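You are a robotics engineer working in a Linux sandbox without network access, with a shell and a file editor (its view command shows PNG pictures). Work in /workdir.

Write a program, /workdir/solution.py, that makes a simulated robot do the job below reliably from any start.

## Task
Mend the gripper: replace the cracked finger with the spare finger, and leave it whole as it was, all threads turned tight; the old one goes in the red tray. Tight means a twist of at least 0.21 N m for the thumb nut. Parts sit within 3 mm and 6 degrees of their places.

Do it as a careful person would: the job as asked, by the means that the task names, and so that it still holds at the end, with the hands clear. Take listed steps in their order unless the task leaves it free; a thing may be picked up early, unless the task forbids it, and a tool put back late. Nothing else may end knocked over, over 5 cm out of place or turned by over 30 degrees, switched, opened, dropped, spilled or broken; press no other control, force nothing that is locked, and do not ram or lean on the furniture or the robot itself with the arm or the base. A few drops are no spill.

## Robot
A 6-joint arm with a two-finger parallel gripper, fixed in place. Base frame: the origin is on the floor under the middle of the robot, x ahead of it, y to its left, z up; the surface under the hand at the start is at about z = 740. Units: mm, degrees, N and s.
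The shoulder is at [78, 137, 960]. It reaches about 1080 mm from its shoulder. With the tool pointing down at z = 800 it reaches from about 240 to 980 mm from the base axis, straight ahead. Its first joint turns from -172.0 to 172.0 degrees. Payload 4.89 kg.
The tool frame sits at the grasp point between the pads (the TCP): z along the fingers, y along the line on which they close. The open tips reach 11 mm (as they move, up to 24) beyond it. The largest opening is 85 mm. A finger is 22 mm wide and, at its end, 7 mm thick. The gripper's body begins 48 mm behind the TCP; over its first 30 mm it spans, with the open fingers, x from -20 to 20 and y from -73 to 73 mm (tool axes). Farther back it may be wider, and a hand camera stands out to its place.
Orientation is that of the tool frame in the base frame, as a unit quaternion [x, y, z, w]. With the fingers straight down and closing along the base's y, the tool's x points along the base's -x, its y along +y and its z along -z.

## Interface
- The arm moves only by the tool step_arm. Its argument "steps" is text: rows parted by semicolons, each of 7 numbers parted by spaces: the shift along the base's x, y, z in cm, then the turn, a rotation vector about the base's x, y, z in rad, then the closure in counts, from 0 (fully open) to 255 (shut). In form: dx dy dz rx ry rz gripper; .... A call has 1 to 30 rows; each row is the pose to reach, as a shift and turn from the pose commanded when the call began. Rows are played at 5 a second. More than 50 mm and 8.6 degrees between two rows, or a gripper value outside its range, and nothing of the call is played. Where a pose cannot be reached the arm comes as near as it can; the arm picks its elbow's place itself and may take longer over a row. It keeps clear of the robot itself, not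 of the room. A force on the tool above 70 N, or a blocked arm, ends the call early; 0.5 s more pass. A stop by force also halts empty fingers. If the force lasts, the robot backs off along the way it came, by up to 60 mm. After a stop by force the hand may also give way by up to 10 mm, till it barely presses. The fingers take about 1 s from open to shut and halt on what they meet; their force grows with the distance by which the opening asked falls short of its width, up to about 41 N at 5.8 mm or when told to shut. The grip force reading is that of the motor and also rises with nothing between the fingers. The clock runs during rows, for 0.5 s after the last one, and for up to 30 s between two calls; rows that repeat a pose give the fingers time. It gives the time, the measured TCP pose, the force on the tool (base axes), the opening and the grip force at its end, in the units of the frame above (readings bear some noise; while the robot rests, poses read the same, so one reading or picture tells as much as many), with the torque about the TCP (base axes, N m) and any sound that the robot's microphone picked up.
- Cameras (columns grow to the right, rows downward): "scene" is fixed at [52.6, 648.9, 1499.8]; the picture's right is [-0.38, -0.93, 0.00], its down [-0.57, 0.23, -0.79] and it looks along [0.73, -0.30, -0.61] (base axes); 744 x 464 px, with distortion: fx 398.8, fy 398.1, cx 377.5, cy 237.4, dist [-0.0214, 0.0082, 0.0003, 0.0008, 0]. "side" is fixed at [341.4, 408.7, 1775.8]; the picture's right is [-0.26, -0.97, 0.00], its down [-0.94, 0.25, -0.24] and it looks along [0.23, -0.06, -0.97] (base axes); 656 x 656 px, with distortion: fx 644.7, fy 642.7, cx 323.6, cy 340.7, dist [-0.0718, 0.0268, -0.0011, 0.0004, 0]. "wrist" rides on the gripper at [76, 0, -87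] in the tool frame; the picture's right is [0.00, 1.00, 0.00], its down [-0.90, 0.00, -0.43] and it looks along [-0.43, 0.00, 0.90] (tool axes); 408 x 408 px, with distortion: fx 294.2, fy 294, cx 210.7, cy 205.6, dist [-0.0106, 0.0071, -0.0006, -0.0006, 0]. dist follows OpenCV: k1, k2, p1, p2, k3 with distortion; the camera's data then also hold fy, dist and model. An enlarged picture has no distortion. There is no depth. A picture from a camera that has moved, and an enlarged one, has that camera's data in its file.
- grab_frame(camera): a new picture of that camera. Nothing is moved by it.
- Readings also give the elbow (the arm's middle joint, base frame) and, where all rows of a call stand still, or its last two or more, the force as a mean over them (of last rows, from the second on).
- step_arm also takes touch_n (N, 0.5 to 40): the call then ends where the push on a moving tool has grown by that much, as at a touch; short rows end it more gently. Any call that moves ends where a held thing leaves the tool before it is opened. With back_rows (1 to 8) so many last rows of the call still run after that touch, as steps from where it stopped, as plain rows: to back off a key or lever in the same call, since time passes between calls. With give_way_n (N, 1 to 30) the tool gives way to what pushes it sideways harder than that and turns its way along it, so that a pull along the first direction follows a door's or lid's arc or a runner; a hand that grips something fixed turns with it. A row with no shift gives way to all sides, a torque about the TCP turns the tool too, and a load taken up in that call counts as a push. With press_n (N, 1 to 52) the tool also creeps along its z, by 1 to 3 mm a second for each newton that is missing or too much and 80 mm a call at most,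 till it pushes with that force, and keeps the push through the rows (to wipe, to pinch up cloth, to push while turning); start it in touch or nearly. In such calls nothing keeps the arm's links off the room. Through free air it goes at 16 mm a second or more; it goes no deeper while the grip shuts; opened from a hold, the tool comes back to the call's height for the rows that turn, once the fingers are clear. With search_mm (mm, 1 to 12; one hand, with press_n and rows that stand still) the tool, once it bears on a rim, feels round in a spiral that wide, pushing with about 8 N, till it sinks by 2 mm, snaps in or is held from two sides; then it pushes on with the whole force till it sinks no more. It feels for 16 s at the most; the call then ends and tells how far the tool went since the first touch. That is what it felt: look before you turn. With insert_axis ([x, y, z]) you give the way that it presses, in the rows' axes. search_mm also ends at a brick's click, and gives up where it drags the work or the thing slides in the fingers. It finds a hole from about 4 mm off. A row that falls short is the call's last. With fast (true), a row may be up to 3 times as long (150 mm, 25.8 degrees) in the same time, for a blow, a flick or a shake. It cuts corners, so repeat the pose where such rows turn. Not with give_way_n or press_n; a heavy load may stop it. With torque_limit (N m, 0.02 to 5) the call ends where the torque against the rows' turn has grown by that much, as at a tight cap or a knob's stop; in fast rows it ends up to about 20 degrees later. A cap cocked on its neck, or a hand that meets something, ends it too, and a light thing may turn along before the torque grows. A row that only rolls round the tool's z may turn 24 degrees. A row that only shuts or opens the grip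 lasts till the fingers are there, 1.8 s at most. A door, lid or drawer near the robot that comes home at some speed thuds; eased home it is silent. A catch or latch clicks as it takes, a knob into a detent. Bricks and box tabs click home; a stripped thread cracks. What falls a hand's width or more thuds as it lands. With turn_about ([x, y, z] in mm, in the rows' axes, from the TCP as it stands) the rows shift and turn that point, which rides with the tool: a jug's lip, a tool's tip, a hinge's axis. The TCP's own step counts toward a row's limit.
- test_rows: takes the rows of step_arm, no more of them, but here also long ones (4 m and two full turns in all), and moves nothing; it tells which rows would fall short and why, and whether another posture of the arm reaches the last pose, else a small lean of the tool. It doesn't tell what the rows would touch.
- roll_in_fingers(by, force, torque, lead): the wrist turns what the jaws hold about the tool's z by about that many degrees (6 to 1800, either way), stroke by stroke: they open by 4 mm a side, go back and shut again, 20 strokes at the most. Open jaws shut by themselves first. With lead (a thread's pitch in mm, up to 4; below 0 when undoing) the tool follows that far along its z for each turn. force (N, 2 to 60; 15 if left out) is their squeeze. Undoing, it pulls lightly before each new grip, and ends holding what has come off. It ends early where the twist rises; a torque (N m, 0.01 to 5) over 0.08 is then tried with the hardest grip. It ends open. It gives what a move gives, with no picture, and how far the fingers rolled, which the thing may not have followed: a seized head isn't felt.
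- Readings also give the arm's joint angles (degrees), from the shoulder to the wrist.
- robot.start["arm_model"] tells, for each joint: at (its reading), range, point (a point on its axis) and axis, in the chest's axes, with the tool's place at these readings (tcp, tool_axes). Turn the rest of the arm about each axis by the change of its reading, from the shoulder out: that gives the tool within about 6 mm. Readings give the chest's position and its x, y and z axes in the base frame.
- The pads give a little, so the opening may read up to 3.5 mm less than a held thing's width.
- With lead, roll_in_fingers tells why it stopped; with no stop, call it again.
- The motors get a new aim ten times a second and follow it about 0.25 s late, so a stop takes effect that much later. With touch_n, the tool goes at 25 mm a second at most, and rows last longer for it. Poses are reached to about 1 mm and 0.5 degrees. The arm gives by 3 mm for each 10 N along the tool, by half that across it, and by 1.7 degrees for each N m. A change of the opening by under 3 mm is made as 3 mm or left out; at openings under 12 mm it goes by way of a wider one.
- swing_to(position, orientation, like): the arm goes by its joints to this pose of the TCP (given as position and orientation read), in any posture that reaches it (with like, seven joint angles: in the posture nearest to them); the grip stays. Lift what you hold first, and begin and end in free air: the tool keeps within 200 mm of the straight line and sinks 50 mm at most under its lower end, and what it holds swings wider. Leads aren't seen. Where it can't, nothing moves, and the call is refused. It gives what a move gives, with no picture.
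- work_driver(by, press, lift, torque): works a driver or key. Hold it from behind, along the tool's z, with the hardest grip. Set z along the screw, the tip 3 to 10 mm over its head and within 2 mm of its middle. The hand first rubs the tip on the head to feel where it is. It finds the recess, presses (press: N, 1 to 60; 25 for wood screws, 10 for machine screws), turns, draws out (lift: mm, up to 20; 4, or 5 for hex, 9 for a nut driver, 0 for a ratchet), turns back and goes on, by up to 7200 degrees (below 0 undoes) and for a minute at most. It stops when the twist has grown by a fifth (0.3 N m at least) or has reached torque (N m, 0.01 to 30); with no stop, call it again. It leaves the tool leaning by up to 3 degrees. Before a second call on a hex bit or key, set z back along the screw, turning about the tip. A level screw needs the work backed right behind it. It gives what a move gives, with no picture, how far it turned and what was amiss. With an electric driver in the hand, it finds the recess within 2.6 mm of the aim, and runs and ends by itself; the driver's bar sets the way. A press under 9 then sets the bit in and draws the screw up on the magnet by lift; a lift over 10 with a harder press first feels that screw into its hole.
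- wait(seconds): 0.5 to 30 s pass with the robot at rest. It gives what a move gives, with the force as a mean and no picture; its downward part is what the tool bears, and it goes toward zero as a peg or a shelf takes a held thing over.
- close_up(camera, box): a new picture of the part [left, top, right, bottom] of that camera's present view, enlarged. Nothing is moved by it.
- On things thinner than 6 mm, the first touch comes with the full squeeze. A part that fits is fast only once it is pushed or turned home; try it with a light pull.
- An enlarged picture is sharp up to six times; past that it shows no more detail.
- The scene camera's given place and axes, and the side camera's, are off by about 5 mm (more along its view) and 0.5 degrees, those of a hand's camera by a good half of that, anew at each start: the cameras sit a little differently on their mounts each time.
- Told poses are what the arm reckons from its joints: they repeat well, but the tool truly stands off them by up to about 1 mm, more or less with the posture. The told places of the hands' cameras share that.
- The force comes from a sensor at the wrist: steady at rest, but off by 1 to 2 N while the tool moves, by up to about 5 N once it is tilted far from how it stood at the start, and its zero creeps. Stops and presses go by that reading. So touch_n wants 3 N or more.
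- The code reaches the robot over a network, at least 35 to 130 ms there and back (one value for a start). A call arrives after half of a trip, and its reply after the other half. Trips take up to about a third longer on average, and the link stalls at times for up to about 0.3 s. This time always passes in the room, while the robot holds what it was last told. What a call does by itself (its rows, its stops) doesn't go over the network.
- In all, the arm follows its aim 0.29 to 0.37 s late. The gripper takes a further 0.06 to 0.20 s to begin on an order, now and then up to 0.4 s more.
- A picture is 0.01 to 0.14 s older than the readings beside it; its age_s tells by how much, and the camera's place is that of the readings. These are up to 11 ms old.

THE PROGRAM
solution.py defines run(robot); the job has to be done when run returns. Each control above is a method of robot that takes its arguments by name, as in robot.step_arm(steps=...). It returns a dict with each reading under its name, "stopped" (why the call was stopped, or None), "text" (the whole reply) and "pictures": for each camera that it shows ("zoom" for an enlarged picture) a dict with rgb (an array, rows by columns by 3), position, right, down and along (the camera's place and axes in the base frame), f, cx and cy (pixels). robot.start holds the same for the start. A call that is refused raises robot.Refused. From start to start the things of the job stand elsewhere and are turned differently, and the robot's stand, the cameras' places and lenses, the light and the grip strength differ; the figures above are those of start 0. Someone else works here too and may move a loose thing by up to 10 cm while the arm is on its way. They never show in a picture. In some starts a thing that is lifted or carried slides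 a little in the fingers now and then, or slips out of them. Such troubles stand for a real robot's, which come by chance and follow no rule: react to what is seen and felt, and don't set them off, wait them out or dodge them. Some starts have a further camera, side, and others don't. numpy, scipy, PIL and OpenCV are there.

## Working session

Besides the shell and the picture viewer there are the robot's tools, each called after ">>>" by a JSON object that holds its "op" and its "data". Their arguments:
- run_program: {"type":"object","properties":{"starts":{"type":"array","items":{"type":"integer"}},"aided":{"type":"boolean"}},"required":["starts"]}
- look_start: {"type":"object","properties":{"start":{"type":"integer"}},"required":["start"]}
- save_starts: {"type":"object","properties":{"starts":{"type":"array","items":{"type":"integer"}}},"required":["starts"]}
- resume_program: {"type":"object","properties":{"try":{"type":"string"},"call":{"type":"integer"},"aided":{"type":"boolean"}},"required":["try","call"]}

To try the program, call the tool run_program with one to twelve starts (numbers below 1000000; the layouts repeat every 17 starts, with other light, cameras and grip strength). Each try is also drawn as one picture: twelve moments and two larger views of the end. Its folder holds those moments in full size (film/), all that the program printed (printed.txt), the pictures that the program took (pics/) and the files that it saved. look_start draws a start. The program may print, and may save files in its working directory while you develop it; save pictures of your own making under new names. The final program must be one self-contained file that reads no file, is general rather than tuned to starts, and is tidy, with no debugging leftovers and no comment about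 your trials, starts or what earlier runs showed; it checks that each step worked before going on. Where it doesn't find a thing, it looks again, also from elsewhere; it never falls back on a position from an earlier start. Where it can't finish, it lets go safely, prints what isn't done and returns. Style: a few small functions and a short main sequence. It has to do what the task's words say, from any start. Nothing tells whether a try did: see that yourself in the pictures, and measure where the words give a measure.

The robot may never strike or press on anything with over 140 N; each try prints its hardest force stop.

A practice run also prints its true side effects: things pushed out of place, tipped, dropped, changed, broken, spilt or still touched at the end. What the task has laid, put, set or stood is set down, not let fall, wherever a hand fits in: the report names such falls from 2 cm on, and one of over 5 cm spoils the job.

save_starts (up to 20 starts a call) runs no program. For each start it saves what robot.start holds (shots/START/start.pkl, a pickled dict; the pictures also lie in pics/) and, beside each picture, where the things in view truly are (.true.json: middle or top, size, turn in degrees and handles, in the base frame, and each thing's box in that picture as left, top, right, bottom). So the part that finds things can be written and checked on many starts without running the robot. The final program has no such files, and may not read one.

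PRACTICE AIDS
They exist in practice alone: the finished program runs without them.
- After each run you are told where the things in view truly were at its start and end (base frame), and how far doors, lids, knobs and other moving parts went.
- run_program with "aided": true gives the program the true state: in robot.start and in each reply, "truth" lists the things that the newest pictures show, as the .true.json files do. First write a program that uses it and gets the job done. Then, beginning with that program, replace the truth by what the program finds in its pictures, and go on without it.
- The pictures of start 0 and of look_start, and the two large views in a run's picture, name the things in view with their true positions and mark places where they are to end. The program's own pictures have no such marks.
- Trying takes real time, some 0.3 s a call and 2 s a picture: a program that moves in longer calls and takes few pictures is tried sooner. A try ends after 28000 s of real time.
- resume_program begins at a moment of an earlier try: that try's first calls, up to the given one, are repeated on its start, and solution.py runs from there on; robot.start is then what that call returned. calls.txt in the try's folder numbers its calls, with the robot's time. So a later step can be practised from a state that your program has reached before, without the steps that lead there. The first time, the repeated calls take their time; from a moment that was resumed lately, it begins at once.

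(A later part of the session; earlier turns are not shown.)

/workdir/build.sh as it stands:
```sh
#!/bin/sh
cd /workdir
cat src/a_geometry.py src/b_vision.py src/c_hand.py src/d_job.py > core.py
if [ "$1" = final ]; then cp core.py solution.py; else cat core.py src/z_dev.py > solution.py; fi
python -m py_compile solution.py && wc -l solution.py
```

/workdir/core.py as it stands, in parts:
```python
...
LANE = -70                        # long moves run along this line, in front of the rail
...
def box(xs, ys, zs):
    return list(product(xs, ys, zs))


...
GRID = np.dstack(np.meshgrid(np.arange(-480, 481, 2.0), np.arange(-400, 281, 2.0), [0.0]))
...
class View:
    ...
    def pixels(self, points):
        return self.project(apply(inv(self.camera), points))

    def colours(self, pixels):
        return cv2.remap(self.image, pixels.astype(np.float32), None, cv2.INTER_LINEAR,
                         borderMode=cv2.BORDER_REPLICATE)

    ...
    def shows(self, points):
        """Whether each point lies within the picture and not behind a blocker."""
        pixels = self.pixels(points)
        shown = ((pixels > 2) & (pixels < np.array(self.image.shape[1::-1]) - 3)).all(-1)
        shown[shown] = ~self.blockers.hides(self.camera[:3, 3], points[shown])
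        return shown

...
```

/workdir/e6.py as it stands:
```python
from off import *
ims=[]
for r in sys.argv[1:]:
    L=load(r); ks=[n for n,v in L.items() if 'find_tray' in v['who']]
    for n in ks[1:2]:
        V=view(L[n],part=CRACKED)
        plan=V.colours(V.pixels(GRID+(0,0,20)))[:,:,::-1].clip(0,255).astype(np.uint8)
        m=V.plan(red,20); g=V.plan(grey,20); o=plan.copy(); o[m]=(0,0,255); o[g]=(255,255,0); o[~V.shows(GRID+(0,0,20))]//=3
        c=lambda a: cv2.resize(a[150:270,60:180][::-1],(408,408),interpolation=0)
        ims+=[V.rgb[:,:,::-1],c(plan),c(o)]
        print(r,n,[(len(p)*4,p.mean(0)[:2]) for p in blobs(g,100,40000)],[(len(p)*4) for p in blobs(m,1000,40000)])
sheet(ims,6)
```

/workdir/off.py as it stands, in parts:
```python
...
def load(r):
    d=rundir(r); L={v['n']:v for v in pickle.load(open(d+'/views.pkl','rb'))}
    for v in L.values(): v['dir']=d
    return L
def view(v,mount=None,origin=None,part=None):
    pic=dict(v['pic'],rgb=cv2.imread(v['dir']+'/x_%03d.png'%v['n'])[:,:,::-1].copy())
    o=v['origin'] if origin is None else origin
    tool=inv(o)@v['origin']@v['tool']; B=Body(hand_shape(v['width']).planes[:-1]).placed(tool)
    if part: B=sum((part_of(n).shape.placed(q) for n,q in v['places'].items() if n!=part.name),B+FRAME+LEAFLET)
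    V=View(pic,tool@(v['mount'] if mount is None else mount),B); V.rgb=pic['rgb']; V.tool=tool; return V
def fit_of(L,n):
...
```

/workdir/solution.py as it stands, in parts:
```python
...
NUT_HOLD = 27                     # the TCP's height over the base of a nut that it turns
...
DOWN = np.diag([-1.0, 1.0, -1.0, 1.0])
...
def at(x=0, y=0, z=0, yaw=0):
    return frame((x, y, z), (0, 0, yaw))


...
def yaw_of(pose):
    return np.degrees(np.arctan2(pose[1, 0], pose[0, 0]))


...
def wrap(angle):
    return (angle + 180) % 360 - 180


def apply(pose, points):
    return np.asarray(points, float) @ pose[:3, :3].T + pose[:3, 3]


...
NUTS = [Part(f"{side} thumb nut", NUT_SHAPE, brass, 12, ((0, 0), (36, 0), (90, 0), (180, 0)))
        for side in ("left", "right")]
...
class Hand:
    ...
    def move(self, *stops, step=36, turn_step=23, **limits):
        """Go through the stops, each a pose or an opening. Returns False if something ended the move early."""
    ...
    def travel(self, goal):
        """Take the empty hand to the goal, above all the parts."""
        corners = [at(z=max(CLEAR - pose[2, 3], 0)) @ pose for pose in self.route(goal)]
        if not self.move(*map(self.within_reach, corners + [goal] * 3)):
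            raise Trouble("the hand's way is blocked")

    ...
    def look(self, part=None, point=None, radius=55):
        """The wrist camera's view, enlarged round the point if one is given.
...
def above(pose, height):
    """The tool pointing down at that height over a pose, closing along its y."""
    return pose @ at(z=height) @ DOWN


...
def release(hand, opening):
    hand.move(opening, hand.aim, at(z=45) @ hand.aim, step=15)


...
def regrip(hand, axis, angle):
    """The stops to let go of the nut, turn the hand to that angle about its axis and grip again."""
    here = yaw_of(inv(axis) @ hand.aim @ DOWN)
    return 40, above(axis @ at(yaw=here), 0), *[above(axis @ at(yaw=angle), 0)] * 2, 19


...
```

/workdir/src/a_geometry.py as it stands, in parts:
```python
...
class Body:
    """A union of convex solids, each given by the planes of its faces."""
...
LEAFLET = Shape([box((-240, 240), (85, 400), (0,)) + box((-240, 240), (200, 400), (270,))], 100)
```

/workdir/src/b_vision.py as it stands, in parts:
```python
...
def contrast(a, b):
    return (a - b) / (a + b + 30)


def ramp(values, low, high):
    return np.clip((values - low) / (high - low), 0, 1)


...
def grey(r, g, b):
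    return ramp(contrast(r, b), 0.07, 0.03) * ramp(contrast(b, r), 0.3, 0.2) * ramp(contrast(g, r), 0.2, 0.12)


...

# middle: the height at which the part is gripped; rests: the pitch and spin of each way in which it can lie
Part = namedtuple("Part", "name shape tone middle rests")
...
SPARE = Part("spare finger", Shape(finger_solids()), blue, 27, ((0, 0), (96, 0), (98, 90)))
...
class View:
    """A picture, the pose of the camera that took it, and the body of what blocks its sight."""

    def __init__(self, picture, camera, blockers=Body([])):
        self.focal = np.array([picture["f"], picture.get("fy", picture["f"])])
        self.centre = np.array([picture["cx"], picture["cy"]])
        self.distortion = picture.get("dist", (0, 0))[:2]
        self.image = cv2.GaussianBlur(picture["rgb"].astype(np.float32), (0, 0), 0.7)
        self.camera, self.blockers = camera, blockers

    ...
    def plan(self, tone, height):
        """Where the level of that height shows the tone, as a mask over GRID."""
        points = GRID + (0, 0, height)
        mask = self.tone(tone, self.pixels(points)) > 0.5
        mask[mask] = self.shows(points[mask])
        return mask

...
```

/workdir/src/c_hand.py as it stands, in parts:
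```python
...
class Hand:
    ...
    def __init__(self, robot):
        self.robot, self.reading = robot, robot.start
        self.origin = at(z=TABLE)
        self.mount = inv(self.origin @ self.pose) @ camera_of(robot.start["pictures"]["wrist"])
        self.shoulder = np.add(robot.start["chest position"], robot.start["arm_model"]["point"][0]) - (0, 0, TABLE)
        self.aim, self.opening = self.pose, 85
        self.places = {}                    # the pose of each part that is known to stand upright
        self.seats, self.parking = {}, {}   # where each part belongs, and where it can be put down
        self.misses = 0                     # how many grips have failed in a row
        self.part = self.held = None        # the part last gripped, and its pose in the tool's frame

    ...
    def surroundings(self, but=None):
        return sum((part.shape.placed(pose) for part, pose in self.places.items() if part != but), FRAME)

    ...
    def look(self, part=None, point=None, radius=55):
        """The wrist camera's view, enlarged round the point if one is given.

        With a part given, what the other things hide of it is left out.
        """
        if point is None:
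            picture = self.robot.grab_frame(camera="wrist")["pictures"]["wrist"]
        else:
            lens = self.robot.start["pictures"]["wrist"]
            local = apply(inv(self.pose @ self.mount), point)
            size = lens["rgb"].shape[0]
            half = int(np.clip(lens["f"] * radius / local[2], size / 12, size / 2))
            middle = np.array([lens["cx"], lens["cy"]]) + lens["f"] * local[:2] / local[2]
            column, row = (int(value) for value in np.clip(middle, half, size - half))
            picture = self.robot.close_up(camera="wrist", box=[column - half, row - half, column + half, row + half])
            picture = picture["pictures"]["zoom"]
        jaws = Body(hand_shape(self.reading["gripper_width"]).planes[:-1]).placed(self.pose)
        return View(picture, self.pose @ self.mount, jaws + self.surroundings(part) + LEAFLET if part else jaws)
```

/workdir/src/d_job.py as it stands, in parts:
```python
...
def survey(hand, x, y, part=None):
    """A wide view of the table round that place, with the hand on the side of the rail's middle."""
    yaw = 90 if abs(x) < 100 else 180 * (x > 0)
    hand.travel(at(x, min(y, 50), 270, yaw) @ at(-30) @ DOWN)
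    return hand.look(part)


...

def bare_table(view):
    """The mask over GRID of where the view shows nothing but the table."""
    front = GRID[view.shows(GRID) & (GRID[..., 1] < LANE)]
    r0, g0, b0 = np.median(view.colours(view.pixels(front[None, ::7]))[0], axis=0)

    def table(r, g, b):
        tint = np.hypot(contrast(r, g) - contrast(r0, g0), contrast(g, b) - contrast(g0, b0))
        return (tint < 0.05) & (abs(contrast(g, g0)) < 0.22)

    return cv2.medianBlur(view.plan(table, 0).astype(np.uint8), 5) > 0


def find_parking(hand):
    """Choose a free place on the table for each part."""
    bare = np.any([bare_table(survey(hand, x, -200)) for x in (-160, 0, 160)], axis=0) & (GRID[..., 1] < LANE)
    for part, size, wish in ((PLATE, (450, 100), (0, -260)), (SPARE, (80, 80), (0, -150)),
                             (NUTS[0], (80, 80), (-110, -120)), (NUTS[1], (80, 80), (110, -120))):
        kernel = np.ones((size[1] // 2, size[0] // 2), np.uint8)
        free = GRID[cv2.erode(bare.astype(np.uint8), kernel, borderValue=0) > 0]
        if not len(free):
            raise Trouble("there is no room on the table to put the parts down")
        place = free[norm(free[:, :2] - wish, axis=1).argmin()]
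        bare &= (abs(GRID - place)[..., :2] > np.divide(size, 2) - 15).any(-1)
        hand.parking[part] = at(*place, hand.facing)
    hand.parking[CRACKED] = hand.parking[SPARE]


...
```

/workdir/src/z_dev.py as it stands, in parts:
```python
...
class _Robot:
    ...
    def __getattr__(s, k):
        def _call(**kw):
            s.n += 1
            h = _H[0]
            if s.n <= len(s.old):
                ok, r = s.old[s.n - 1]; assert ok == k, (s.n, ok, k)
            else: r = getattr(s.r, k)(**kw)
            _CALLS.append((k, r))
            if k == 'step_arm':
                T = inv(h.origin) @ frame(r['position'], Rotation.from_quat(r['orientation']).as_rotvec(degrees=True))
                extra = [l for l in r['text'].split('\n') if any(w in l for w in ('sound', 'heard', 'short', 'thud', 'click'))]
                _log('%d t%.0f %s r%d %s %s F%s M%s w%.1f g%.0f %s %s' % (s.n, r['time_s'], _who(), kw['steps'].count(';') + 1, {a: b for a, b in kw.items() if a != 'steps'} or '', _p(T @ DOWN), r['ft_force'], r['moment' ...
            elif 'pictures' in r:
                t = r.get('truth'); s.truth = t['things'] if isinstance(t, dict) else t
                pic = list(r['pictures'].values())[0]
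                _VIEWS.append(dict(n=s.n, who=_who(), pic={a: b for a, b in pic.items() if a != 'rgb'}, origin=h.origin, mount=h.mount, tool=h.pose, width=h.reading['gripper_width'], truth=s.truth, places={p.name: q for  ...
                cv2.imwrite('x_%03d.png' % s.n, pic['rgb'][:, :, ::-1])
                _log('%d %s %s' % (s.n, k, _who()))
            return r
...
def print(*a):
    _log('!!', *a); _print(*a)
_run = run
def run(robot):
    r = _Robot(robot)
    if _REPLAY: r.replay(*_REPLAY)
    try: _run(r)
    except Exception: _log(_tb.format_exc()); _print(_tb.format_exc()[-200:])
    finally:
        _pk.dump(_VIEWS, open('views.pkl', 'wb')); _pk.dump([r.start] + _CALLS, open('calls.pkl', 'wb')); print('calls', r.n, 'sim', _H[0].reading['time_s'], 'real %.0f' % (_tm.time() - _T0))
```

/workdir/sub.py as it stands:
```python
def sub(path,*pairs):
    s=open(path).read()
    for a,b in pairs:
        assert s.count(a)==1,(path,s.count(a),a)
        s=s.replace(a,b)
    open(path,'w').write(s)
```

View /workdir/v/a.png

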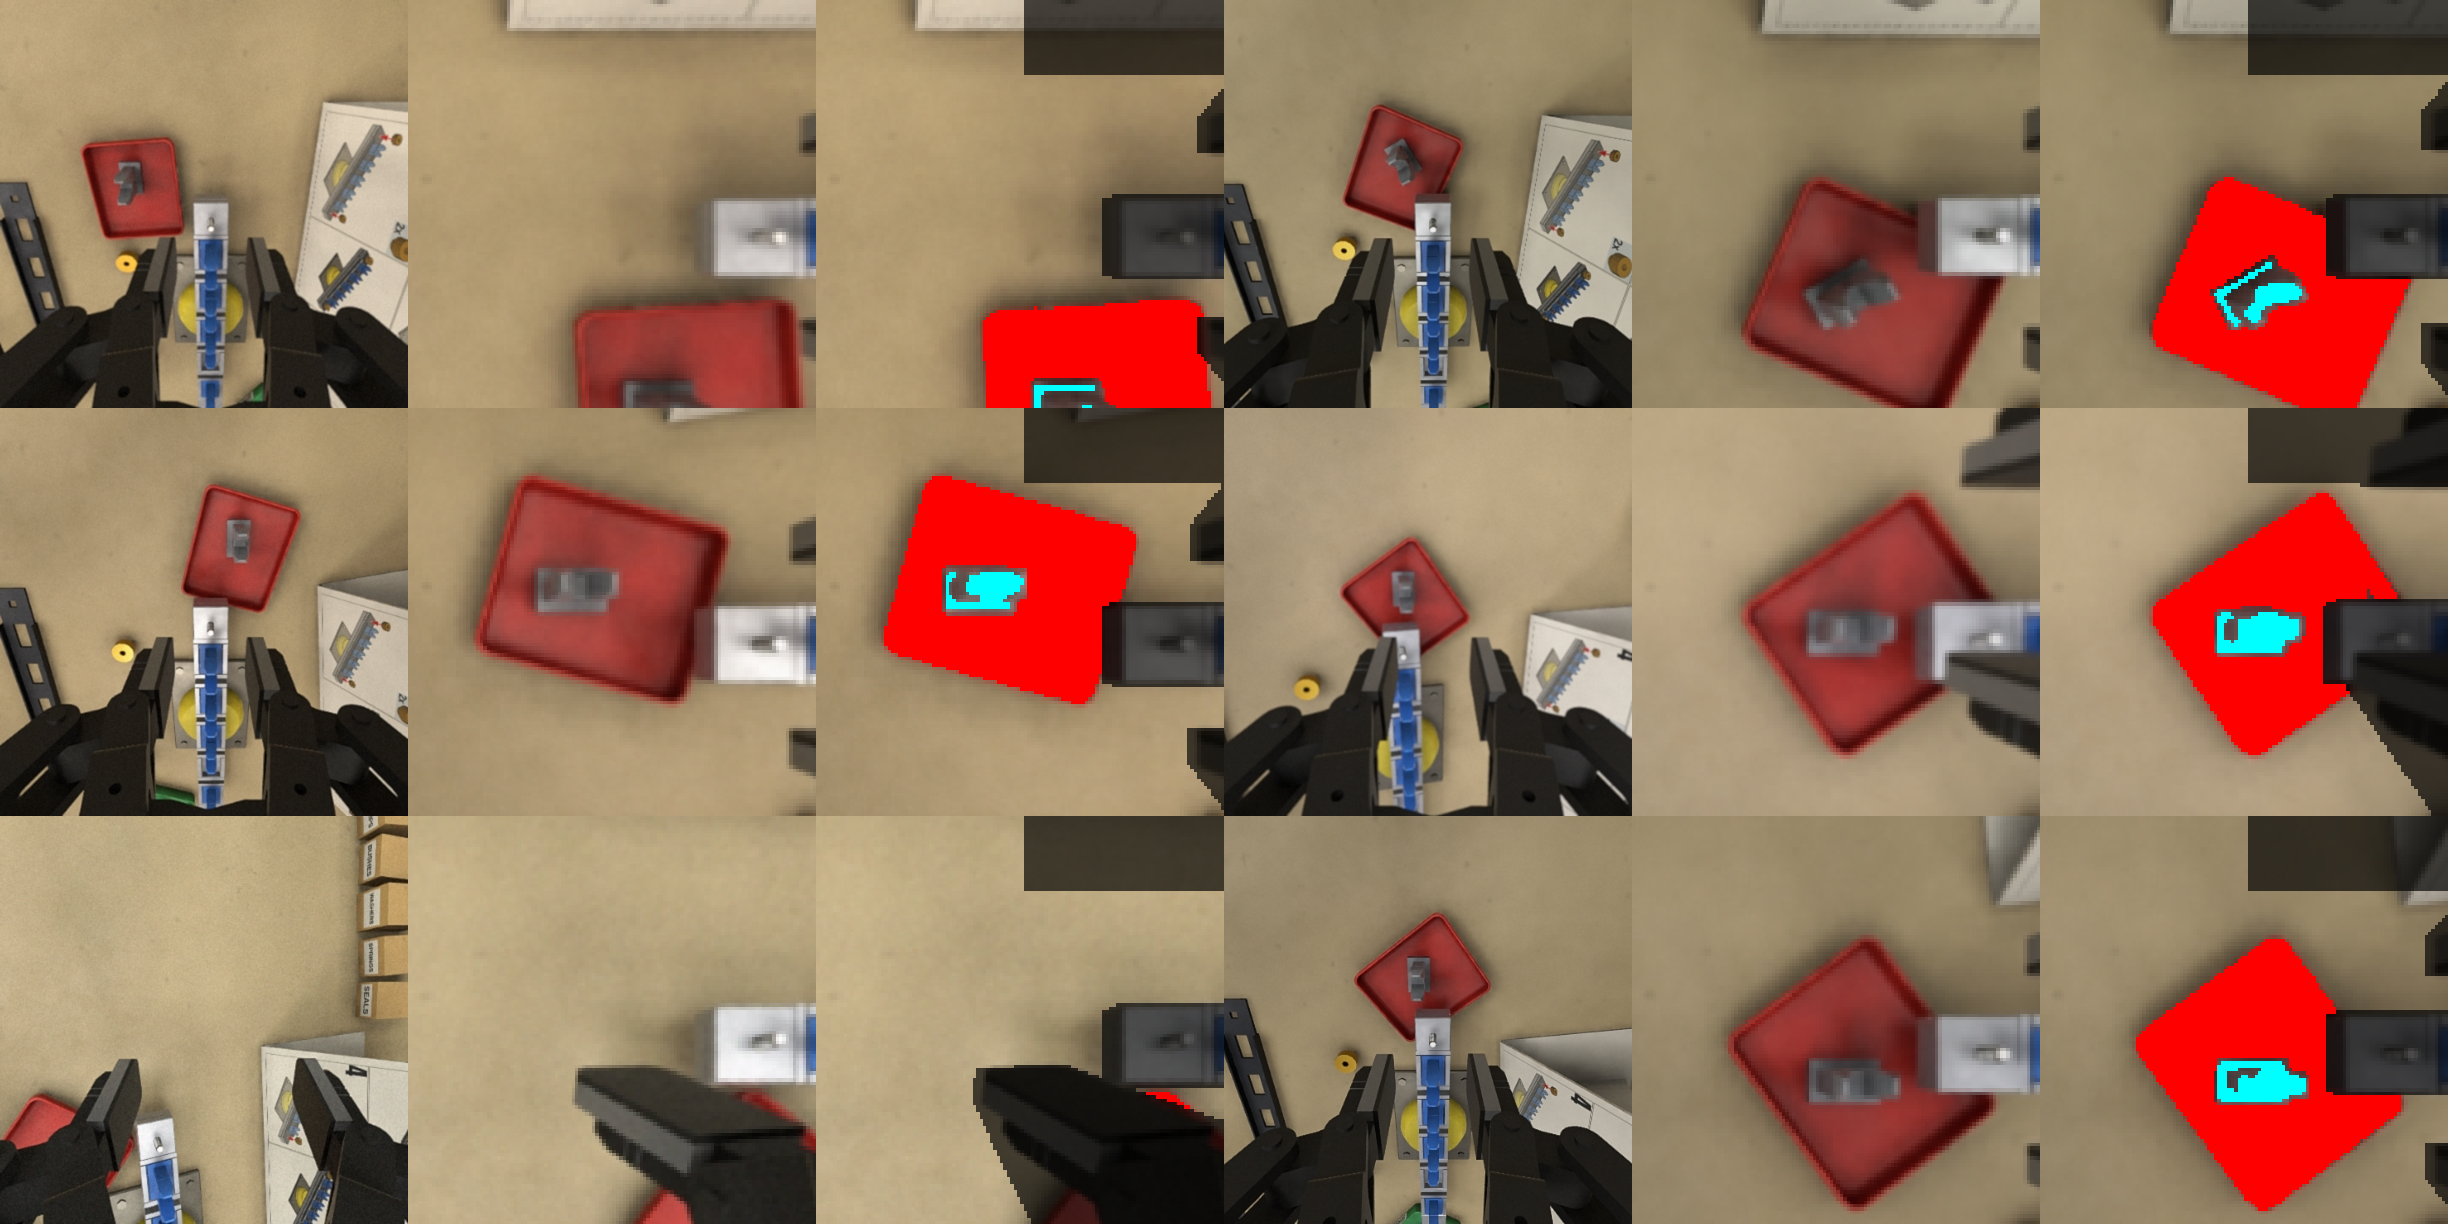

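```bash
cd /workdir && cat > e7.py <<'E'
from off import *
import glob
def ch(c): return np.array([np.log(c[0]/c[1]),np.log(c[2]/c[1])])
for d in sorted(glob.glob('runs/01[45]_*')):
    r='%d:%s'%(int(d[5:8]),d.split('start')[1]); L=load(r)
    v=[v for v in L.values() if 'find_parking' in v['who']][1]; V=view(v)
    front = GRID[V.shows(GRID) & (GRID[..., 1] < LANE)]
    tab=np.median(V.colours(V.pixels(front[None, ::7]))[0], axis=0)
    jaw=V.rgb[360:400,np.r_[10:70,340:400]].reshape(-1,3).mean(0)
    v=[v for v in L.values() if 'find_tray' in v['who']][0]; V=view(v)
    pts=np.array(box(np.arange(-198,-186,2.),np.arange(-18,18,2.),(62,)))
    rail=np.median(V.colours(V.pixels(pts[None]))[0],axis=0)
    print(r,'table',tab.round(),ch(tab),'jaw',jaw.round(),ch(jaw),'rail',rail.round(),ch(rail),'t-r',ch(tab)-ch(rail),'t-j',ch(tab)-ch(jaw))
E
python e7.py; python - <<'E'
import pickle,glob,numpy as np
np.set_printoptions(precision=2,suppress=True,linewidth=200)
out=[]
for f in sorted(glob.glob('/workdir/shots/*/start.pkl')):
    s=pickle.load(open(f,'rb')); im=s['pictures']['wrist']['rgb'].astype(float)
    m=np.median(im[:240].reshape(-1,3),axis=0); out.append([*m,np.log(m[0]/m[1]),np.log(m[2]/m[1])])
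out=np.array(out); print(np.percentile(out,[0,5,25,50,75,95,100],axis=0))
E
```

```text
14:0 table [155. 146. 116.] [ 0.06 -0.23] jaw [43. 42. 36.] [ 0.02 -0.16] rail [168. 177. 185.] [-0.05  0.04] t-r [ 0.11 -0.28] t-j [ 0.04 -0.07]
14:1 table [158. 140. 111.] [ 0.12 -0.23] jaw [30. 28. 24.] [ 0.09 -0.13] rail [176. 174. 180.] [0.01 0.03] t-r [ 0.11 -0.26] t-j [ 0.03 -0.1 ]
14:3 table [127. 114.  93.] [ 0.11 -0.2 ] jaw [25. 24. 24.] [ 0.04 -0.03] rail [156. 158. 172.] [-0.01  0.08] t-r [ 0.12 -0.29] t-j [ 0.06 -0.18]
14:5 table [155. 149. 121.] [ 0.03 -0.21] jaw [28. 29. 26.] [-0.03 -0.09] rail [207. 222. 235.] [-0.07  0.06] t-r [ 0.1  -0.27] t-j [ 0.07 -0.12]
14:6 table [202. 182. 141.] [ 0.1  -0.26] jaw [69. 64. 55.] [ 0.07 -0.16] rail [188. 188. 190.] [-0.    0.01] t-r [ 0.11 -0.27] t-j [ 0.04 -0.1 ]
14:8 table [182. 164. 123.] [ 0.11 -0.29] jaw [55. 51. 42.] [ 0.07 -0.2 ] rail [216. 216. 214.] [ 0.   -0.01] t-r [ 0.1  -0.28] t-j [ 0.03 -0.08]
15:10 table [159. 142. 110.] [ 0.11 -0.26] jaw [47. 44. 38.] [ 0.07 -0.14] rail [169. 168. 171.] [0.01 0.02] t-r [ 0.1  -0.28] t-j [ 0.04 -0.11]
15:11 table [149. 134. 100.] [ 0.11 -0.29] jaw [52. 49. 40.] [ 0.06 -0.18] rail [181. 180. 179.] [ 0.01 -0.  ] t-r [ 0.1  -0.28] t-j [ 0.05 -0.1 ]
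15:2 table [176. 153. 114.] [ 0.14 -0.3 ] jaw [42. 37. 30.] [ 0.12 -0.23] rail [219. 213. 209.] [ 0.03 -0.02] t-r [ 0.11 -0.27] t-j [ 0.02 -0.07]
15:4 table [158. 137. 100.] [ 0.15 -0.31] jaw [35. 32. 27.] [ 0.08 -0.16] rail [165. 160. 157.] [ 0.03 -0.02] t-r [ 0.12 -0.29] t-j [ 0.06 -0.15]
15:7 table [177. 159. 123.] [ 0.11 -0.26] jaw [62. 59. 51.] [ 0.05 -0.14] rail [237. 236. 238.] [0.   0.01] t-r [ 0.11 -0.26] t-j [ 0.06 -0.12]
15:9 table [183. 163. 131.] [ 0.11 -0.22] jaw [62. 56. 47.] [ 0.1  -0.17] rail [198. 197. 204.] [0.   0.03] t-r [ 0.11 -0.26] t-j [ 0.02 -0.05]
[[ 89.    91.    79.    -0.1   -0.37]
 [104.8  100.    84.8    0.01  -0.34]
 [134.   122.    96.     0.07  -0.28]
 [151.   133.   111.     0.1   -0.25]
 [168.   151.   118.     0.13  -0.15]
 [194.6  178.8  141.     0.17  -0.05]
 [226.   204.   159.     0.21   0.02]]
```

```bash
cd /workdir && grep -B3 -A26 'Setback' runs/015_start7/log.txt | cut -c1-210; echo; grep -B3 -A22 'right thumb nut did not' runs/015_start11/log.txt | head -30 | cut -c1-210
```

```text
<< grasp [0.00 -0.00 38.00 | yaw -0.00 zx 0.00 zy 0.00]
141 t451 insert/carry/move r30  [65.14 -55.55 110.50 | yaw 179.96 zx 0.41 zy 0.24] F[0.2, -0.1, -0.4] M[0.0, 0.02, -0.01] w14.1 g32  
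142 t453 insert/carry/move r4  [65.48 0.25 110.80 | yaw -179.88 zx -0.00 zy 0.16] F[0.3, -0.3, -0.2] M[0.01, 0.03, 0.01] w0.0 g0 STOP stopped in row 4: the held thing left the tool; the commanded pose is now th
!! Setback: the spare finger did not get to its place.
>> put_on ['spare finger'] real 453
>> search ['spare finger', ''] real 453
143 t454 locate/search/move r1  [65.48 -0.05 110.80 | yaw -179.87 zx -0.08 zy 0.08] F[0.7, -0.4, 0.0] M[0.03, 0.08, 0.01] w84.4 g0  
144 t459 survey/travel/move r17  [64.96 -30.45 270.20 | yaw 89.85 zx -0.00 zy -0.00] F[0.6, 0.2, 0.2] M[-0.02, 0.07, -0.01] w84.4 g0  
145 grab_frame search/survey/look
146 t463 inspect/travel/move r16  [49.11 -109.24 150.10 | yaw -0.20 zx -0.16 zy 0.00] F[0.5, -0.1, -0.2] M[0.01, 0.06, 0.01] w84.4 g0  
147 close_up inspect/close_look/look
148 t465 inspect/travel/move r8  [49.11 -109.34 150.10 | yaw 89.85 zx 0.11 zy -0.23] F[0.5, -0.2, 0.3] M[0.04, 0.06, 0.03] w84.4 g0  
149 close_up inspect/close_look/look
150 t468 inspect/travel/move r8  [48.71 -108.43 150.40 | yaw 179.80 zx -0.24 zy -0.08] F[1.0, -0.1, 0.3] M[0.0, 0.14, 0.01] w84.4 g0  
151 close_up inspect/close_look/look
    fit spare finger [44.27 -80.56 13.72 | yaw -170.57 zx 9.33 zy -77.74] tilt 98 agree [0.73 0.86 0.92] (6.1s) truth centre [  49.21 -108.14   10.  ] yaw 9 tilt 98 z [-7. 27.]
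<< search [44.27 -80.56 13.72 | yaw -170.57 zx 9.33 zy -77.74]
>> turn_up ['spare finger', '[44.27 -80.56 13.72 | yaw -170.57 zx 9.33 zy -77.74]', '[48.65 -106.94 10.02 | yaw 99.42 zx 0.00 zy 0.00]'] real 473
>> grasp ['spare finger', '[44.27 -80.56 13.72 | yaw -170.57 zx 9.33 zy -77.74]', '[48.65 -106.94 25.47 | yaw -80.58 zx -0.00 zy 0.00]', ''] real 473
152 t476 turn_up/grasp/move r1  [48.71 -108.43 150.40 | yaw 179.80 zx -0.24 zy -0.08] F[1.0, -0.3, 0.2] M[0.01, 0.14, 0.0] w51.1 g0  
153 t480 grasp/travel/move r17  [48.11 -106.93 58.90 | yaw 99.72 zx -0.25 zy 0.21] F[0.3, 0.0, 0.2] M[-0.01, 0.04, 0.01] w51.1 g0  
154 t481 grasp/align/move r2  [49.11 -106.74 58.70 | yaw 99.25 zx 0.48 zy -0.19] F[0.4, -0.3, 0.1] M[0.03, 0.05, 0.0] w51.1 g0  
155 t482 grasp/align/move r2  [48.41 -107.23 57.90 | yaw 99.25 zx -0.25 zy 0.21] F[0.2, -0.3, 0.1] M[0.03, 0.04, 0.01] w51.1 g0  
156 t484 turn_up/grasp/move r7 {'touch_n': 8} [48.11 -107.13 25.40 | yaw 99.25 zx -0.25 zy 0.21] F[0.4, 0.1, 0.1] M[-0.01, 0.06, 0.02] w51.1 g0  
157 t486 turn_up/grasp/move r2  [48.11 -107.13 25.50 | yaw 99.25 zx -0.25 zy 0.21] F[0.2, 0.0, 0.5] M[0.0, 0.02, 0.03] w34.0 g33  
<< grasp [-26.74 0.00 11.75 | yaw -90.01 zx -82.12 zy 0.00]
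158 t490 set_down/carry/move r13  [-0.12 -150.60 53.70 | yaw 179.96 zx -0.08 zy -0.24] F[0.6, -0.2, -0.3] M[0.04, 0.07, 0.02] w34.0 g33  
>> lower ['[-26.74 -150.00 14.22 | yaw -89.99 zx 82.12 zy 0.00]', ''] real 491
159 t492 lower/align/move r2  [-0.22 -149.50 53.90 | yaw 179.96 zx -0.08 zy -0.24] F[0.3, -0.1, -0.2] M[0.01, 0.04, 0.01] w34.0 g33  
160 t493 lower/align/move r2  [-0.12 -150.40 54.00 | yaw 179.96 zx 0.32 zy 0.32] F[0.5, -0.2, -0.1] M[0.03, 0.06, 0.02] w34.0 g33  

91 t319 fetch/unscrew/move r15  [177.86 -0.07 103.50 | yaw -124.02 zx -0.43 zy -0.23] F[2.8, -0.7, -2.0] M[-0.05, -0.02, -0.01] w27.5 g30  
92 t320 fetch/unscrew/move r4 {'touch_n': 8} [177.76 -0.37 116.20 | yaw -124.38 zx -0.29 zy -0.15] F[0.4, -0.1, -1.1] M[0.01, 0.06, -0.02] w27.5 g30  
93 t324 set_down/carry/move r19  [172.84 -74.07 77.60 | yaw -128.12 zx -0.36 zy 0.00] F[0.4, 0.2, 0.2] M[0.0, 0.05, 0.01] w18.9 g0 STOP stopped in row 11: the held thing left the tool; the commanded pose is now
!! Setback: the right thumb nut did not get to its place.
>> take_off ['right thumb nut'] real 357
>> search ['right thumb nut', ''] real 357
94 t326 locate/search/move r1  [172.74 -74.07 77.70 | yaw -128.22 zx -0.29 zy -0.14] F[0.4, 0.3, 0.1] M[-0.02, 0.06, 0.02] w84.5 g0  
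95 t330 survey/travel/move r13  [202.14 -73.94 270.30 | yaw 179.73 zx -0.24 zy -0.08] F[0.6, -0.1, -0.4] M[0.02, 0.09, 0.0] w84.5 g0  
96 grab_frame search/survey/look
97 t334 inspect/travel/move r20  [180.53 -66.27 170.50 | yaw 31.24 zx 0.11 zy 0.20] F[0.2, -0.2, 0.1] M[0.02, 0.02, 0.02] w84.5 g0  
98 t336 inspect/travel/move r7  [175.63 -63.87 150.20 | yaw -0.10 zx -0.00 zy -0.00] F[0.2, -0.3, -0.3] M[0.04, 0.02, 0.03] w84.5 g0  
99 close_up inspect/close_look/look
100 t339 inspect/travel/move r8  [175.53 -63.97 150.20 | yaw 89.71 zx 0.23 zy 0.23] F[0.6, -0.5, 0.3] M[0.09, 0.1, 0.01] w84.5 g0  
101 close_up inspect/close_look/look
102 t341 inspect/travel/move r8  [175.63 -63.77 150.30 | yaw 179.73 zx -0.16 zy 0.00] F[0.1, -0.1, 0.0] M[0.03, 0.0, 0.02] w84.5 g0  
103 close_up inspect/close_look/look
    fit right thumb nut [176.34 -63.45 -0.11 | yaw 2.25 zx -0.04 zy 0.08] tilt 0 agree [0.88 0.85 0.94] (5.9s) truth centre [176.73 -63.07   9.  ] yaw 78 tilt 0 z [ 0. 18.]
<< search [176.34 -63.45 -0.11 | yaw 2.25 zx -0.04 zy 0.08]
>> grasp ['right thumb nut', '[176.34 -63.45 -0.11 | yaw 122.25 zx -0.04 zy 0.08]', '[176.33 -63.42 26.25 | yaw -57.75 zx 0.04 zy -0.08]', ''] real 375
104 t349 fetch/grasp/move r1  [175.63 -63.77 150.30 | yaw 179.73 zx -0.16 zy 0.00] F[0.0, 0.0, 0.0] M[0.01, 0.0, 0.02] w47.7 g0  
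105 t352 grasp/travel/move r14  [176.03 -63.77 49.90 | yaw 122.33 zx -0.25 zy 0.05] F[0.3, -0.2, 0.4] M[0.04, 0.03, 0.02] w47.7 g0  
106 t353 grasp/align/move r2  [176.73 -63.07 51.00 | yaw 122.00 zx 0.11 zy 0.03] F[0.2, -0.2, 0.4] M[0.04, 0.06, 0.03] w47.7 g0  
107 t354 grasp/align/move r2  [175.53 -63.67 49.70 | yaw 122.47 zx 0.11 zy 0.03] F[0.3, -0.5, 0.0] M[0.05, 0.04, 0.01] w47.7 g0  
108 t356 fetch/grasp/move r5 {'touch_n': 8} [176.13 -63.27 25.80 | yaw 122.47 zx 0.11 zy 0.03] F[0.6, -0.4, 0.1] M[0.08, 0.08, 0.02] w47.7 g0  
109 t358 fetch/grasp/move r2  [176.03 -63.37 25.80 | yaw 122.47 zx 0.11 zy 0.03] F[0.2, -0.3, 0.4] M[0.07, 0.05, 0.03] w30.1 g35  
<< grasp [-0.00 -0.00 26.36 | yaw 0.00 zx -0.00 zy 0.00]
```

```bash
cd /workdir && for s in 2 7 9 10; do echo == $s; awk '/^>> tighten/{p=1;printf "T:"} p&&/tighten\/move/{match($0,/M\[[^]]*\] w[0-9.]*/); split(substr($0,RSTART,RLENGTH),a,/[],[ ]+/); printf " %s", a[4]; w=a[5]} /^<< tighten/{p=0; print " ",w,$0}' runs/015_start$s/log.txt; grep -c 'run_down/move.*torque' runs/015_start$s/log.txt;  grep '^<< lower' runs/015_start$s/log.txt | cut -c10-15 | tr '\n' ' '; echo; grep -B1 '^<< is_seated' runs/015_start$s/log.txt | grep fit | cut -c9-150; done
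```

```text
== 2
T: 0.04 0.04 0.12 0.22 0.17 0.07 0.01 -0.09 0.22 0.32 0.37 0.4  w28.0 << tighten True
T: -0.01 0.01 0.21 0.19 0.11 0.1 0.0 -0.07 0.25 0.44  w27.7 << tighten True
38
0.2000 0.2000 0.4937 -0.399 0.4000 0.3937 -0.652 -0.552 
spare finger [64.70 -0.04 52.04 | yaw -179.97 zx 0.03 zy -0.04] tilt 0 agree [0.91 0.9  0.56] (0.3s) truth centre [65.23  0.1  80.  ] yaw -0 t
keeper plate [-1.06 -0.04 61.66 | yaw 179.79 zx 0.05 zy -0.97] tilt 1 agree [0.81 0.84 0.91] (0.5s) truth centre [-0.77  0.14 69.  ] yaw -0 ti
left thumb nut [-177.98 0.14 66.05 | yaw 178.59 zx -0.10 zy -0.15] tilt 0 agree [0.92 0.86 0.84] (0.2s) truth centre [-177.77    0.23   75.  ]
right thumb nut [178.19 0.02 65.97 | yaw 178.03 zx -0.07 zy -0.03] tilt 0 agree [0.84 0.9  0.91] (0.2s) truth centre [178.23   0.04  75.  ] ya
== 7
T: -0.01 0.01 0.19 0.25 0.19 0.13 0.06 -0.08 0.19 0.28 0.43  w27.8 << tighten True
T: -0.01 -0.02 -0.07 0.17 0.2 0.33 0.42  w27.8 << tighten True
38
0.6000 0.7000 6.3937 -0.200 -0.269 -0.633 -0.200 0.3937 -0.352 -0.352 
spare finger [65.18 0.15 52.10 | yaw -179.64 zx 0.07 zy 0.01] tilt 0 agree [0.85 0.92 0.7 ] (0.3s) truth centre [65.28 -0.15 80.  ] yaw 180 ti
keeper plate [0.24 0.07 61.43 | yaw 179.97 zx 0.12 zy -1.39] tilt 1 agree [0.83 0.85 0.81] (0.5s) truth centre [ 0.28 -0.1  69.  ] yaw -0 tilt
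left thumb nut [-177.98 -0.20 65.97 | yaw -179.43 zx -0.01 zy 0.10] tilt 0 agree [0.94 0.87 0.85] (0.2s) truth centre [-177.72    0.01   75.  
right thumb nut [177.93 0.15 66.45 | yaw 179.77 zx 0.08 zy -0.13] tilt 0 agree [0.84 0.91 0.87] (0.2s) truth centre [178.28  -0.22  75.  ] yaw
== 9
T: 0.0 0.01 0.15 0.21 0.16 0.02 0.05 -0.07 0.23 0.36 0.36 0.44  w27.6 << tighten True
T: -0.01 -0.03 0.13 0.22 0.25 0.17 0.11 -0.02 -0.07 0.29 0.46  w27.6 << tighten True
38
0.3999 -0.100 0.2937 0.3999 -1.136 0.3937 -1.252 -0.152 
spare finger [64.67 -0.36 52.17 | yaw -179.91 zx 0.02 zy -0.10] tilt 0 agree [0.65 0.84 0.57] (0.3s) truth centre [65.5   0.14 80.  ] yaw -0 t
keeper plate [-0.54 0.07 60.92 | yaw 179.98 zx 0.00 zy -1.20] tilt 1 agree [0.71 0.83 0.79] (0.5s) truth centre [ 0.5   0.16 69.  ] yaw -0 til
left thumb nut [-177.92 -0.05 66.21 | yaw 179.38 zx -0.07 zy -0.04] tilt 0 agree [0.94 0.9  0.87] (0.2s) truth centre [-177.5     0.23   75.  
right thumb nut [178.05 0.03 65.83 | yaw 179.65 zx -0.09 zy -0.15] tilt 0 agree [0.89 0.9  0.91] (0.2s) truth centre [178.5    0.09  75.  ] ya
== 10
T: 0.0 -0.01 0.19 0.27 0.21 0.12 -0.05 -0.05 0.2 0.38  w27.7 << tighten True
T: 0.0 -0.02 0.28 0.24 0.2 0.1 0.01 -0.08 0.3 0.32 0.48  w27.7 << tighten True
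38
0.8999 0.7000 0.6937 0.7000 0.7000 0.6937 -0.452 -0.452 
spare finger [65.33 0.12 52.18 | yaw -179.94 zx 0.11 zy 0.05] tilt 0 agree [0.85 0.87 0.97] (0.3s) truth centre [64.98 -0.4  80.  ] yaw -0 til
keeper plate [-0.54 0.01 62.01 | yaw -179.85 zx -0.04 zy 0.03] tilt 0 agree [0.86 0.91 0.76] (0.6s) truth centre [-0.02 -0.39 69.  ] yaw -0 ti
left thumb nut [-178.12 -0.03 66.31 | yaw -179.14 zx 0.27 zy 0.10] tilt 0 agree [0.93 0.88 0.83] (0.2s) truth centre [-178.02   -0.35   75.  ]
right thumb nut [178.01 0.07 66.21 | yaw -179.46 zx -0.03 zy 0.01] tilt 0 agree [0.89 0.89 0.89] (0.2s) truth centre [177.98  -0.43  75.  ] ya
```

```bash
cd /workdir && tail -3 runs/015_start7/calls.txt | cut -c1-150; grep 'thumb nut.*truth' runs/015_start7/log.txt | sed 's/.*fit \(.*nut\).*truth/\1/' | tail -8; python - <<'E'
from sub import sub
sub('src/z_dev.py',("    try: _run(r)\n","    try:\n        _run(r)\n        if '_after' in globals(): _after(_H[0])\n"))
E
cat > x_tight.py <<'E'

_REPLAY = ('/workdir/runs/015_start7/calls.pkl', 372)
def _yaw(hand, nut):
    hand.look()
    return [t['yaw'] for t in hand.robot.truth if 'nut' in t['name'] and norm(apply(inv(hand.origin), t['centre'])[:2] - hand.seats[nut][:2, 3]) < 10]
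def _after(hand):
    for nut in NUTS[::-1]:
        axis = hand.seats[nut] @ at(z=NUT_HOLD)
        hand.move(45); hand.travel(above(axis, 40)); hand.move(above(axis, 0), step=8)
        a = 20
        hand.move(*regrip(hand, axis, a))
        if hand.reading['gripper_width'] > 29:
            a = 42; hand.move(*regrip(hand, axis, a))
        out = 'w %.1f yaw %s:' % (hand.reading['gripper_width'], _yaw(hand, nut))
        for k in range(1, 16):
            hand.move(*[above(axis @ at(yaw=a - 1.5 * k), 0)] * 3)
            out += ' | %.1f %.2f %s' % (wrap(yaw_of(inv(axis) @ hand.pose @ DOWN) - a), hand.twist, _yaw(hand, nut))
            if hand.twist > 0.55: break
        release(hand, 40)
        print(out, 'after', _yaw(hand, nut))
E
./build.sh && cat x_tight.py >> solution.py
```

```text
370 988.5 s step_arm
371 988.6 s close_up
372 990.2 s step_arm
left thumb nut centre [ -66.83 -164.06    9.  ] yaw 21 tilt 0 z [ 0. 18.]
left thumb nut centre [-177.72    1.01  103.  ] yaw 23 tilt 0 z [ 94. 112.]
left thumb nut centre [-177.72    0.01   75.  ] yaw -1 tilt 0 z [66. 84.]
right thumb nut centre [ 113.2  -124.18    9.  ] yaw 40 tilt 0 z [ 0. 18.]
right thumb nut centre [178.28  -0.22 103.  ] yaw 38 tilt 0 z [ 94. 112.]
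right thumb nut centre [178.28  -0.22  75.  ] yaw 15 tilt 0 z [66. 84.]
1074 solution.py
```

>>> {"op": "resume_program", "data": {"try": "015_start7", "call": 372, "aided": true}}

```text
start 7: the program ran to its end; ended at 1080 s after 57 calls; force stops 0; side effects: none; picture: runs/016_start7/film.png
truly, at the start (base frame, mm): blue finger middle [690.0, 580.0, 820.0], turned -90.0 degrees; blue finger middle [690.0, 515.0, 820.0], turned -90.0 degrees; blue finger middle [690.0, 450.0, 820.0], turned -90.0 degrees; spare finger middle [737.0, 142.0, 772.0], turned -119.0 degrees; blue finger middle [690.0, 320.0, 820.0], turned -90.0 degrees; keeper plate middle [690.0, 450.0, 809.0], turned -90.0 degrees; thumb nut middle [690.0, 628.0, 815.0], turned -90.0 degrees; thumb nut middle [690.0, 272.0, 815.0], turned -90.0 degrees; cracked finger middle [690.0, 385.0, 820.0], turned -90.0 degrees; red tray top [587.0, 605.0, 744.0], turned -38.0 degrees; red tray middle [587.0, 605.0, 750.0], turned -38.0 degrees
truly, at the end (base frame, mm): blue finger middle [690.0, 580.0, 820.0], turned -90.0 degrees; blue finger middle [690.0, 515.0, 820.0], turned -90.0 degrees; blue finger middle [690.0, 450.0, 820.0], turned -90.0 degrees; spare finger middle [690.0, 385.0, 820.0], turned 90.0 degrees; blue finger middle [690.0, 320.0, 820.0], turned -90.0 degrees; keeper plate middle [690.0, 450.0, 809.0], turned -90.0 degrees; thumb nut middle [690.0, 628.0, 815.0], turned -98.0 degrees; thumb nut middle [690.0, 272.0, 815.0], turned -82.0 degrees; cracked finger middle [566.0, 617.0, 772.0], turned -90.0 degrees; red tray top [587.0, 605.0, 744.0], turned -38.0 degrees; red tray middle [587.0, 605.0, 750.0], turned -38.0 degrees; leaflet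 middle [948.0, 490.0, 873.0], turned -90.0 degrees; box of seals middle [1075.0, 750.0, 760.0], turned -93.0 degrees; box of springs middle [1079.0, 818.0, 764.0], turned -88.0 degrees
Setback: the spare finger did not get to its place.
The gripper is mended.
w 28.5 yaw [-75.0]: | -1.6 -0.19 [-75.0] | -2.6 -0.08 [-74.0] | -4.0 0.22 [-75.0] | -5.2 0.37 [-75.0] | -6.7 0.32 [-76.0] | -8.1 0.45 [-77.0] | -9.4 0.39 [-78.0] | -11.0 0.43 [-79.0] | -12.3 0.46 [-80.0] | -13.9 0.49 [-80.0] | -15.4 0.41 [-80.0] | -17.0 0.38 [-81.0] | -18.5 0.39 [-81.0] | -20.3 0.30 [-82.0] | -21.7 0.37 [-82.0] after [-82.0]
w 28.1 yaw [-91.0]: | -0.5 0.37 [-92.0] | -2.0 0.40 [-93.0] | -3.4 0.39 [-94.0] | -4.8 0.43 [-95.0] | -6.1 0.47 [-97.0] | -7.9 0.63 [-98.0] after [-98.0]
calls 429 sim 1080.0 real 1136
```

```bash
cd /workdir && cat > p2.py <<'E'
from sub import sub
sub('src/b_vision.py',
('''    return ramp(contrast(r, b), 0.07, 0.03) * ramp(contrast(b, r), 0.3, 0.2) * ramp(contrast(g, r), 0.2, 0.12)
''','''    return ramp(contrast(g, b), 0.075, 0.045) * ramp(contrast(b, r), 0.3, 0.2) * ramp(abs(contrast(r, g)), 0.25, 0.17)
'''),
('''# middle: the height''','''def bare(r, g, b):
    r0, g0, b0 = TABLE_COLOUR
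    tint = np.hypot(contrast(r, g) - contrast(r0, g0), contrast(g, b) - contrast(g0, b0))
    return (tint < 0.05) & (abs(contrast(g, g0)) < 0.22)


# middle: the height'''),
('''camera, blockers=Body([])):''','''camera, blockers=Body([]), gain=1):'''),
('''cv2.GaussianBlur(picture["rgb"].astype(np.float32), (0, 0), 0.7)''','''cv2.GaussianBlur((picture["rgb"] * gain).astype(np.float32), (0, 0), 0.7)'''))
sub('src/a_geometry.py',("SLOTS = ","TABLE_COLOUR = (165, 148, 113)    # its colour in a well balanced picture\nSLOTS = "))
sub('src/c_hand.py',
('''        self.aim, self.opening = self.pose, 85
''','''        self.aim, self.opening = self.pose, 85
        self.gain = 1                       # the white balance of the wrist camera
'''),
('''        return View(picture, self.pose @ self.mount, jaws + self.surroundings(part) + LEAFLET if part else jaws)
''','''        blockers = jaws + self.surroundings(part) + LEAFLET if part else jaws
        return View(picture, self.pose @ self.mount, blockers, self.gain)
'''))
s=open('src/d_job.py').read()
i,j=s.index('def bare_table'),s.index('    for part, size, wish in')
s=s[:i]+'''def balance_white(hand):
    view = survey(hand, 0, -200)
    front = GRID[view.shows(GRID) & (GRID[..., 1] < LANE)]
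    hand.gain = TABLE_COLOUR / np.median(view.colours(view.pixels(front[None, ::7]))[0], axis=0)


def find_parking(hand):
    """Choose a free place on the table for each part."""
    plans = [cv2.medianBlur(survey(hand, x, -200).plan(bare, 0).astype(np.uint8), 5) for x in (0, -160, 160)]
    room = np.max(plans, axis=0) & (GRID[..., 1] < LANE)
'''+s[j:]
open('src/d_job.py','w').write(s)
sub('src/d_job.py',("cv2.erode(bare.astype(np.uint8), kernel","cv2.erode(room, kernel"),("        bare &= (abs","        room &= (abs"),
("    find_parking(hand)\n    hand.places[SPARE]","    balance_white(hand)\n    find_parking(hand)\n    hand.places[SPARE]"))
sub('src/z_dev.py',("truth=s.truth,","truth=s.truth, gain=h.gain,"))
sub('off.py',("    for v in L.values(): v['dir']=d\n","""    for v in L.values(): v['dir']=d
    if 'gain' not in v:
        V=view([v for v in L.values() if 'find_parking' in v['who']][1]); front = GRID[V.shows(GRID) & (GRID[..., 1] < LANE)]
        gain=TABLE_COLOUR/np.median(V.colours(V.pixels(front[None, ::7]))[0], axis=0)
        for v in L.values(): v['gain']=gain
"""),("else mount),B)","else mount),B,v.get('gain',1))"))
E
python p2.py && ./build.sh && python e6.py 15:4 15:11 15:2 15:9 14:3 14:5 14:6 14:8 && python e5.py 14:0 14:1 14:3 14:5 15:7 15:11
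```

```text
1079 solution.py
15:4 126 [(8684, array([ -89.26, -253.93])), (1500, array([-208.37, -101.55])), (1300, array([-67.99, -38.84])), (908, array([ 51.13, -45.08])), (1468, array([-66.92,  40.25])), (712, array([51.44, 42.84])), (6120, array([-270.28,  170.61]))] [12216]
15:11 143 [(7068, array([ -88.17, -251.85])), (1324, array([-233.37,  -34.14])), (1636, array([-65.33, -41.07])), (884, array([ 49.71, -44.27])), (1460, array([-67.37,  40.7 ])), (732, array([51.7 , 44.48])), (4592, array([-261.84,  169.57]))] [11220]
15:2 127 [(7424, array([ -99.88, -252.84])), (1516, array([-64.34, -40.51])), (792, array([ 52.28, -44.03])), (1228, array([-263.13,   32.25])), (1376, array([-65.85,  39.85])), (676, array([53.8 , 43.36]))] [12276]
15:9 126 [(1336, array([-234.43,    7.25])), (764, array([-79.47,  37.84])), (252, array([47.62, 44.67]))] [9944]
14:3 127 [(232, array([-91.79, -37.48])), (1356, array([-276.43,  -33.51]))] [12556]
14:5 126 [(1260, array([-242.37,   10.19])), (1444, array([-67.84,  42.35]))] [11808]
14:6 127 [(4524, array([ -72.73, -247.86])), (876, array([ 51.06, -44.07])), (640, array([-72.47, -32.83])), (1176, array([-276.31,   20.23])), (1548, array([-70.2 ,  41.39])), (700, array([53.59, 43.03])), (152, array([-240.58,  173.68]))] [12468]
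14:8 122 [(508, array([ -17.53, -236.05])), (1320, array([-233.97,   -3.53])), (1444, array([-70.07,  41.78])), (572, array([52.63, 43.23]))] [9968]
14:0  sp3 0.78 sp1 0.84 sp3 0.88 ke1 0.94 ke3 0.87 le1 0.96
14:1  sp3 0.96 sp1 0.95 sp3 0.95 ke1 0.93 ke3 0.96 ke3 0.83 le1 0.94
14:3  sp3 0.99 sp1 0.66 sp3 0.88 ke1 0.96 ke3 0.79 le1 0.94
14:5  sp3 0.83 sp1 0.99 sp3 0.92 ke1 0.95 ke3 0.83 le1 0.95
15:7  sp3 0.86 sp1 0.99 sp3 0.83 sp3 0.82 sp3 0.95 sp3 0.83 ke1 0.98 ke3 0.85 le1 0.92 le3 0.88 ri1 0.87 ri3 0.87
15:11  sp3 0.83 ri3 0.89 cr1 0.96 cr1 1.00 cr1 1.00 cr1 0.95 cr1 0.98
```

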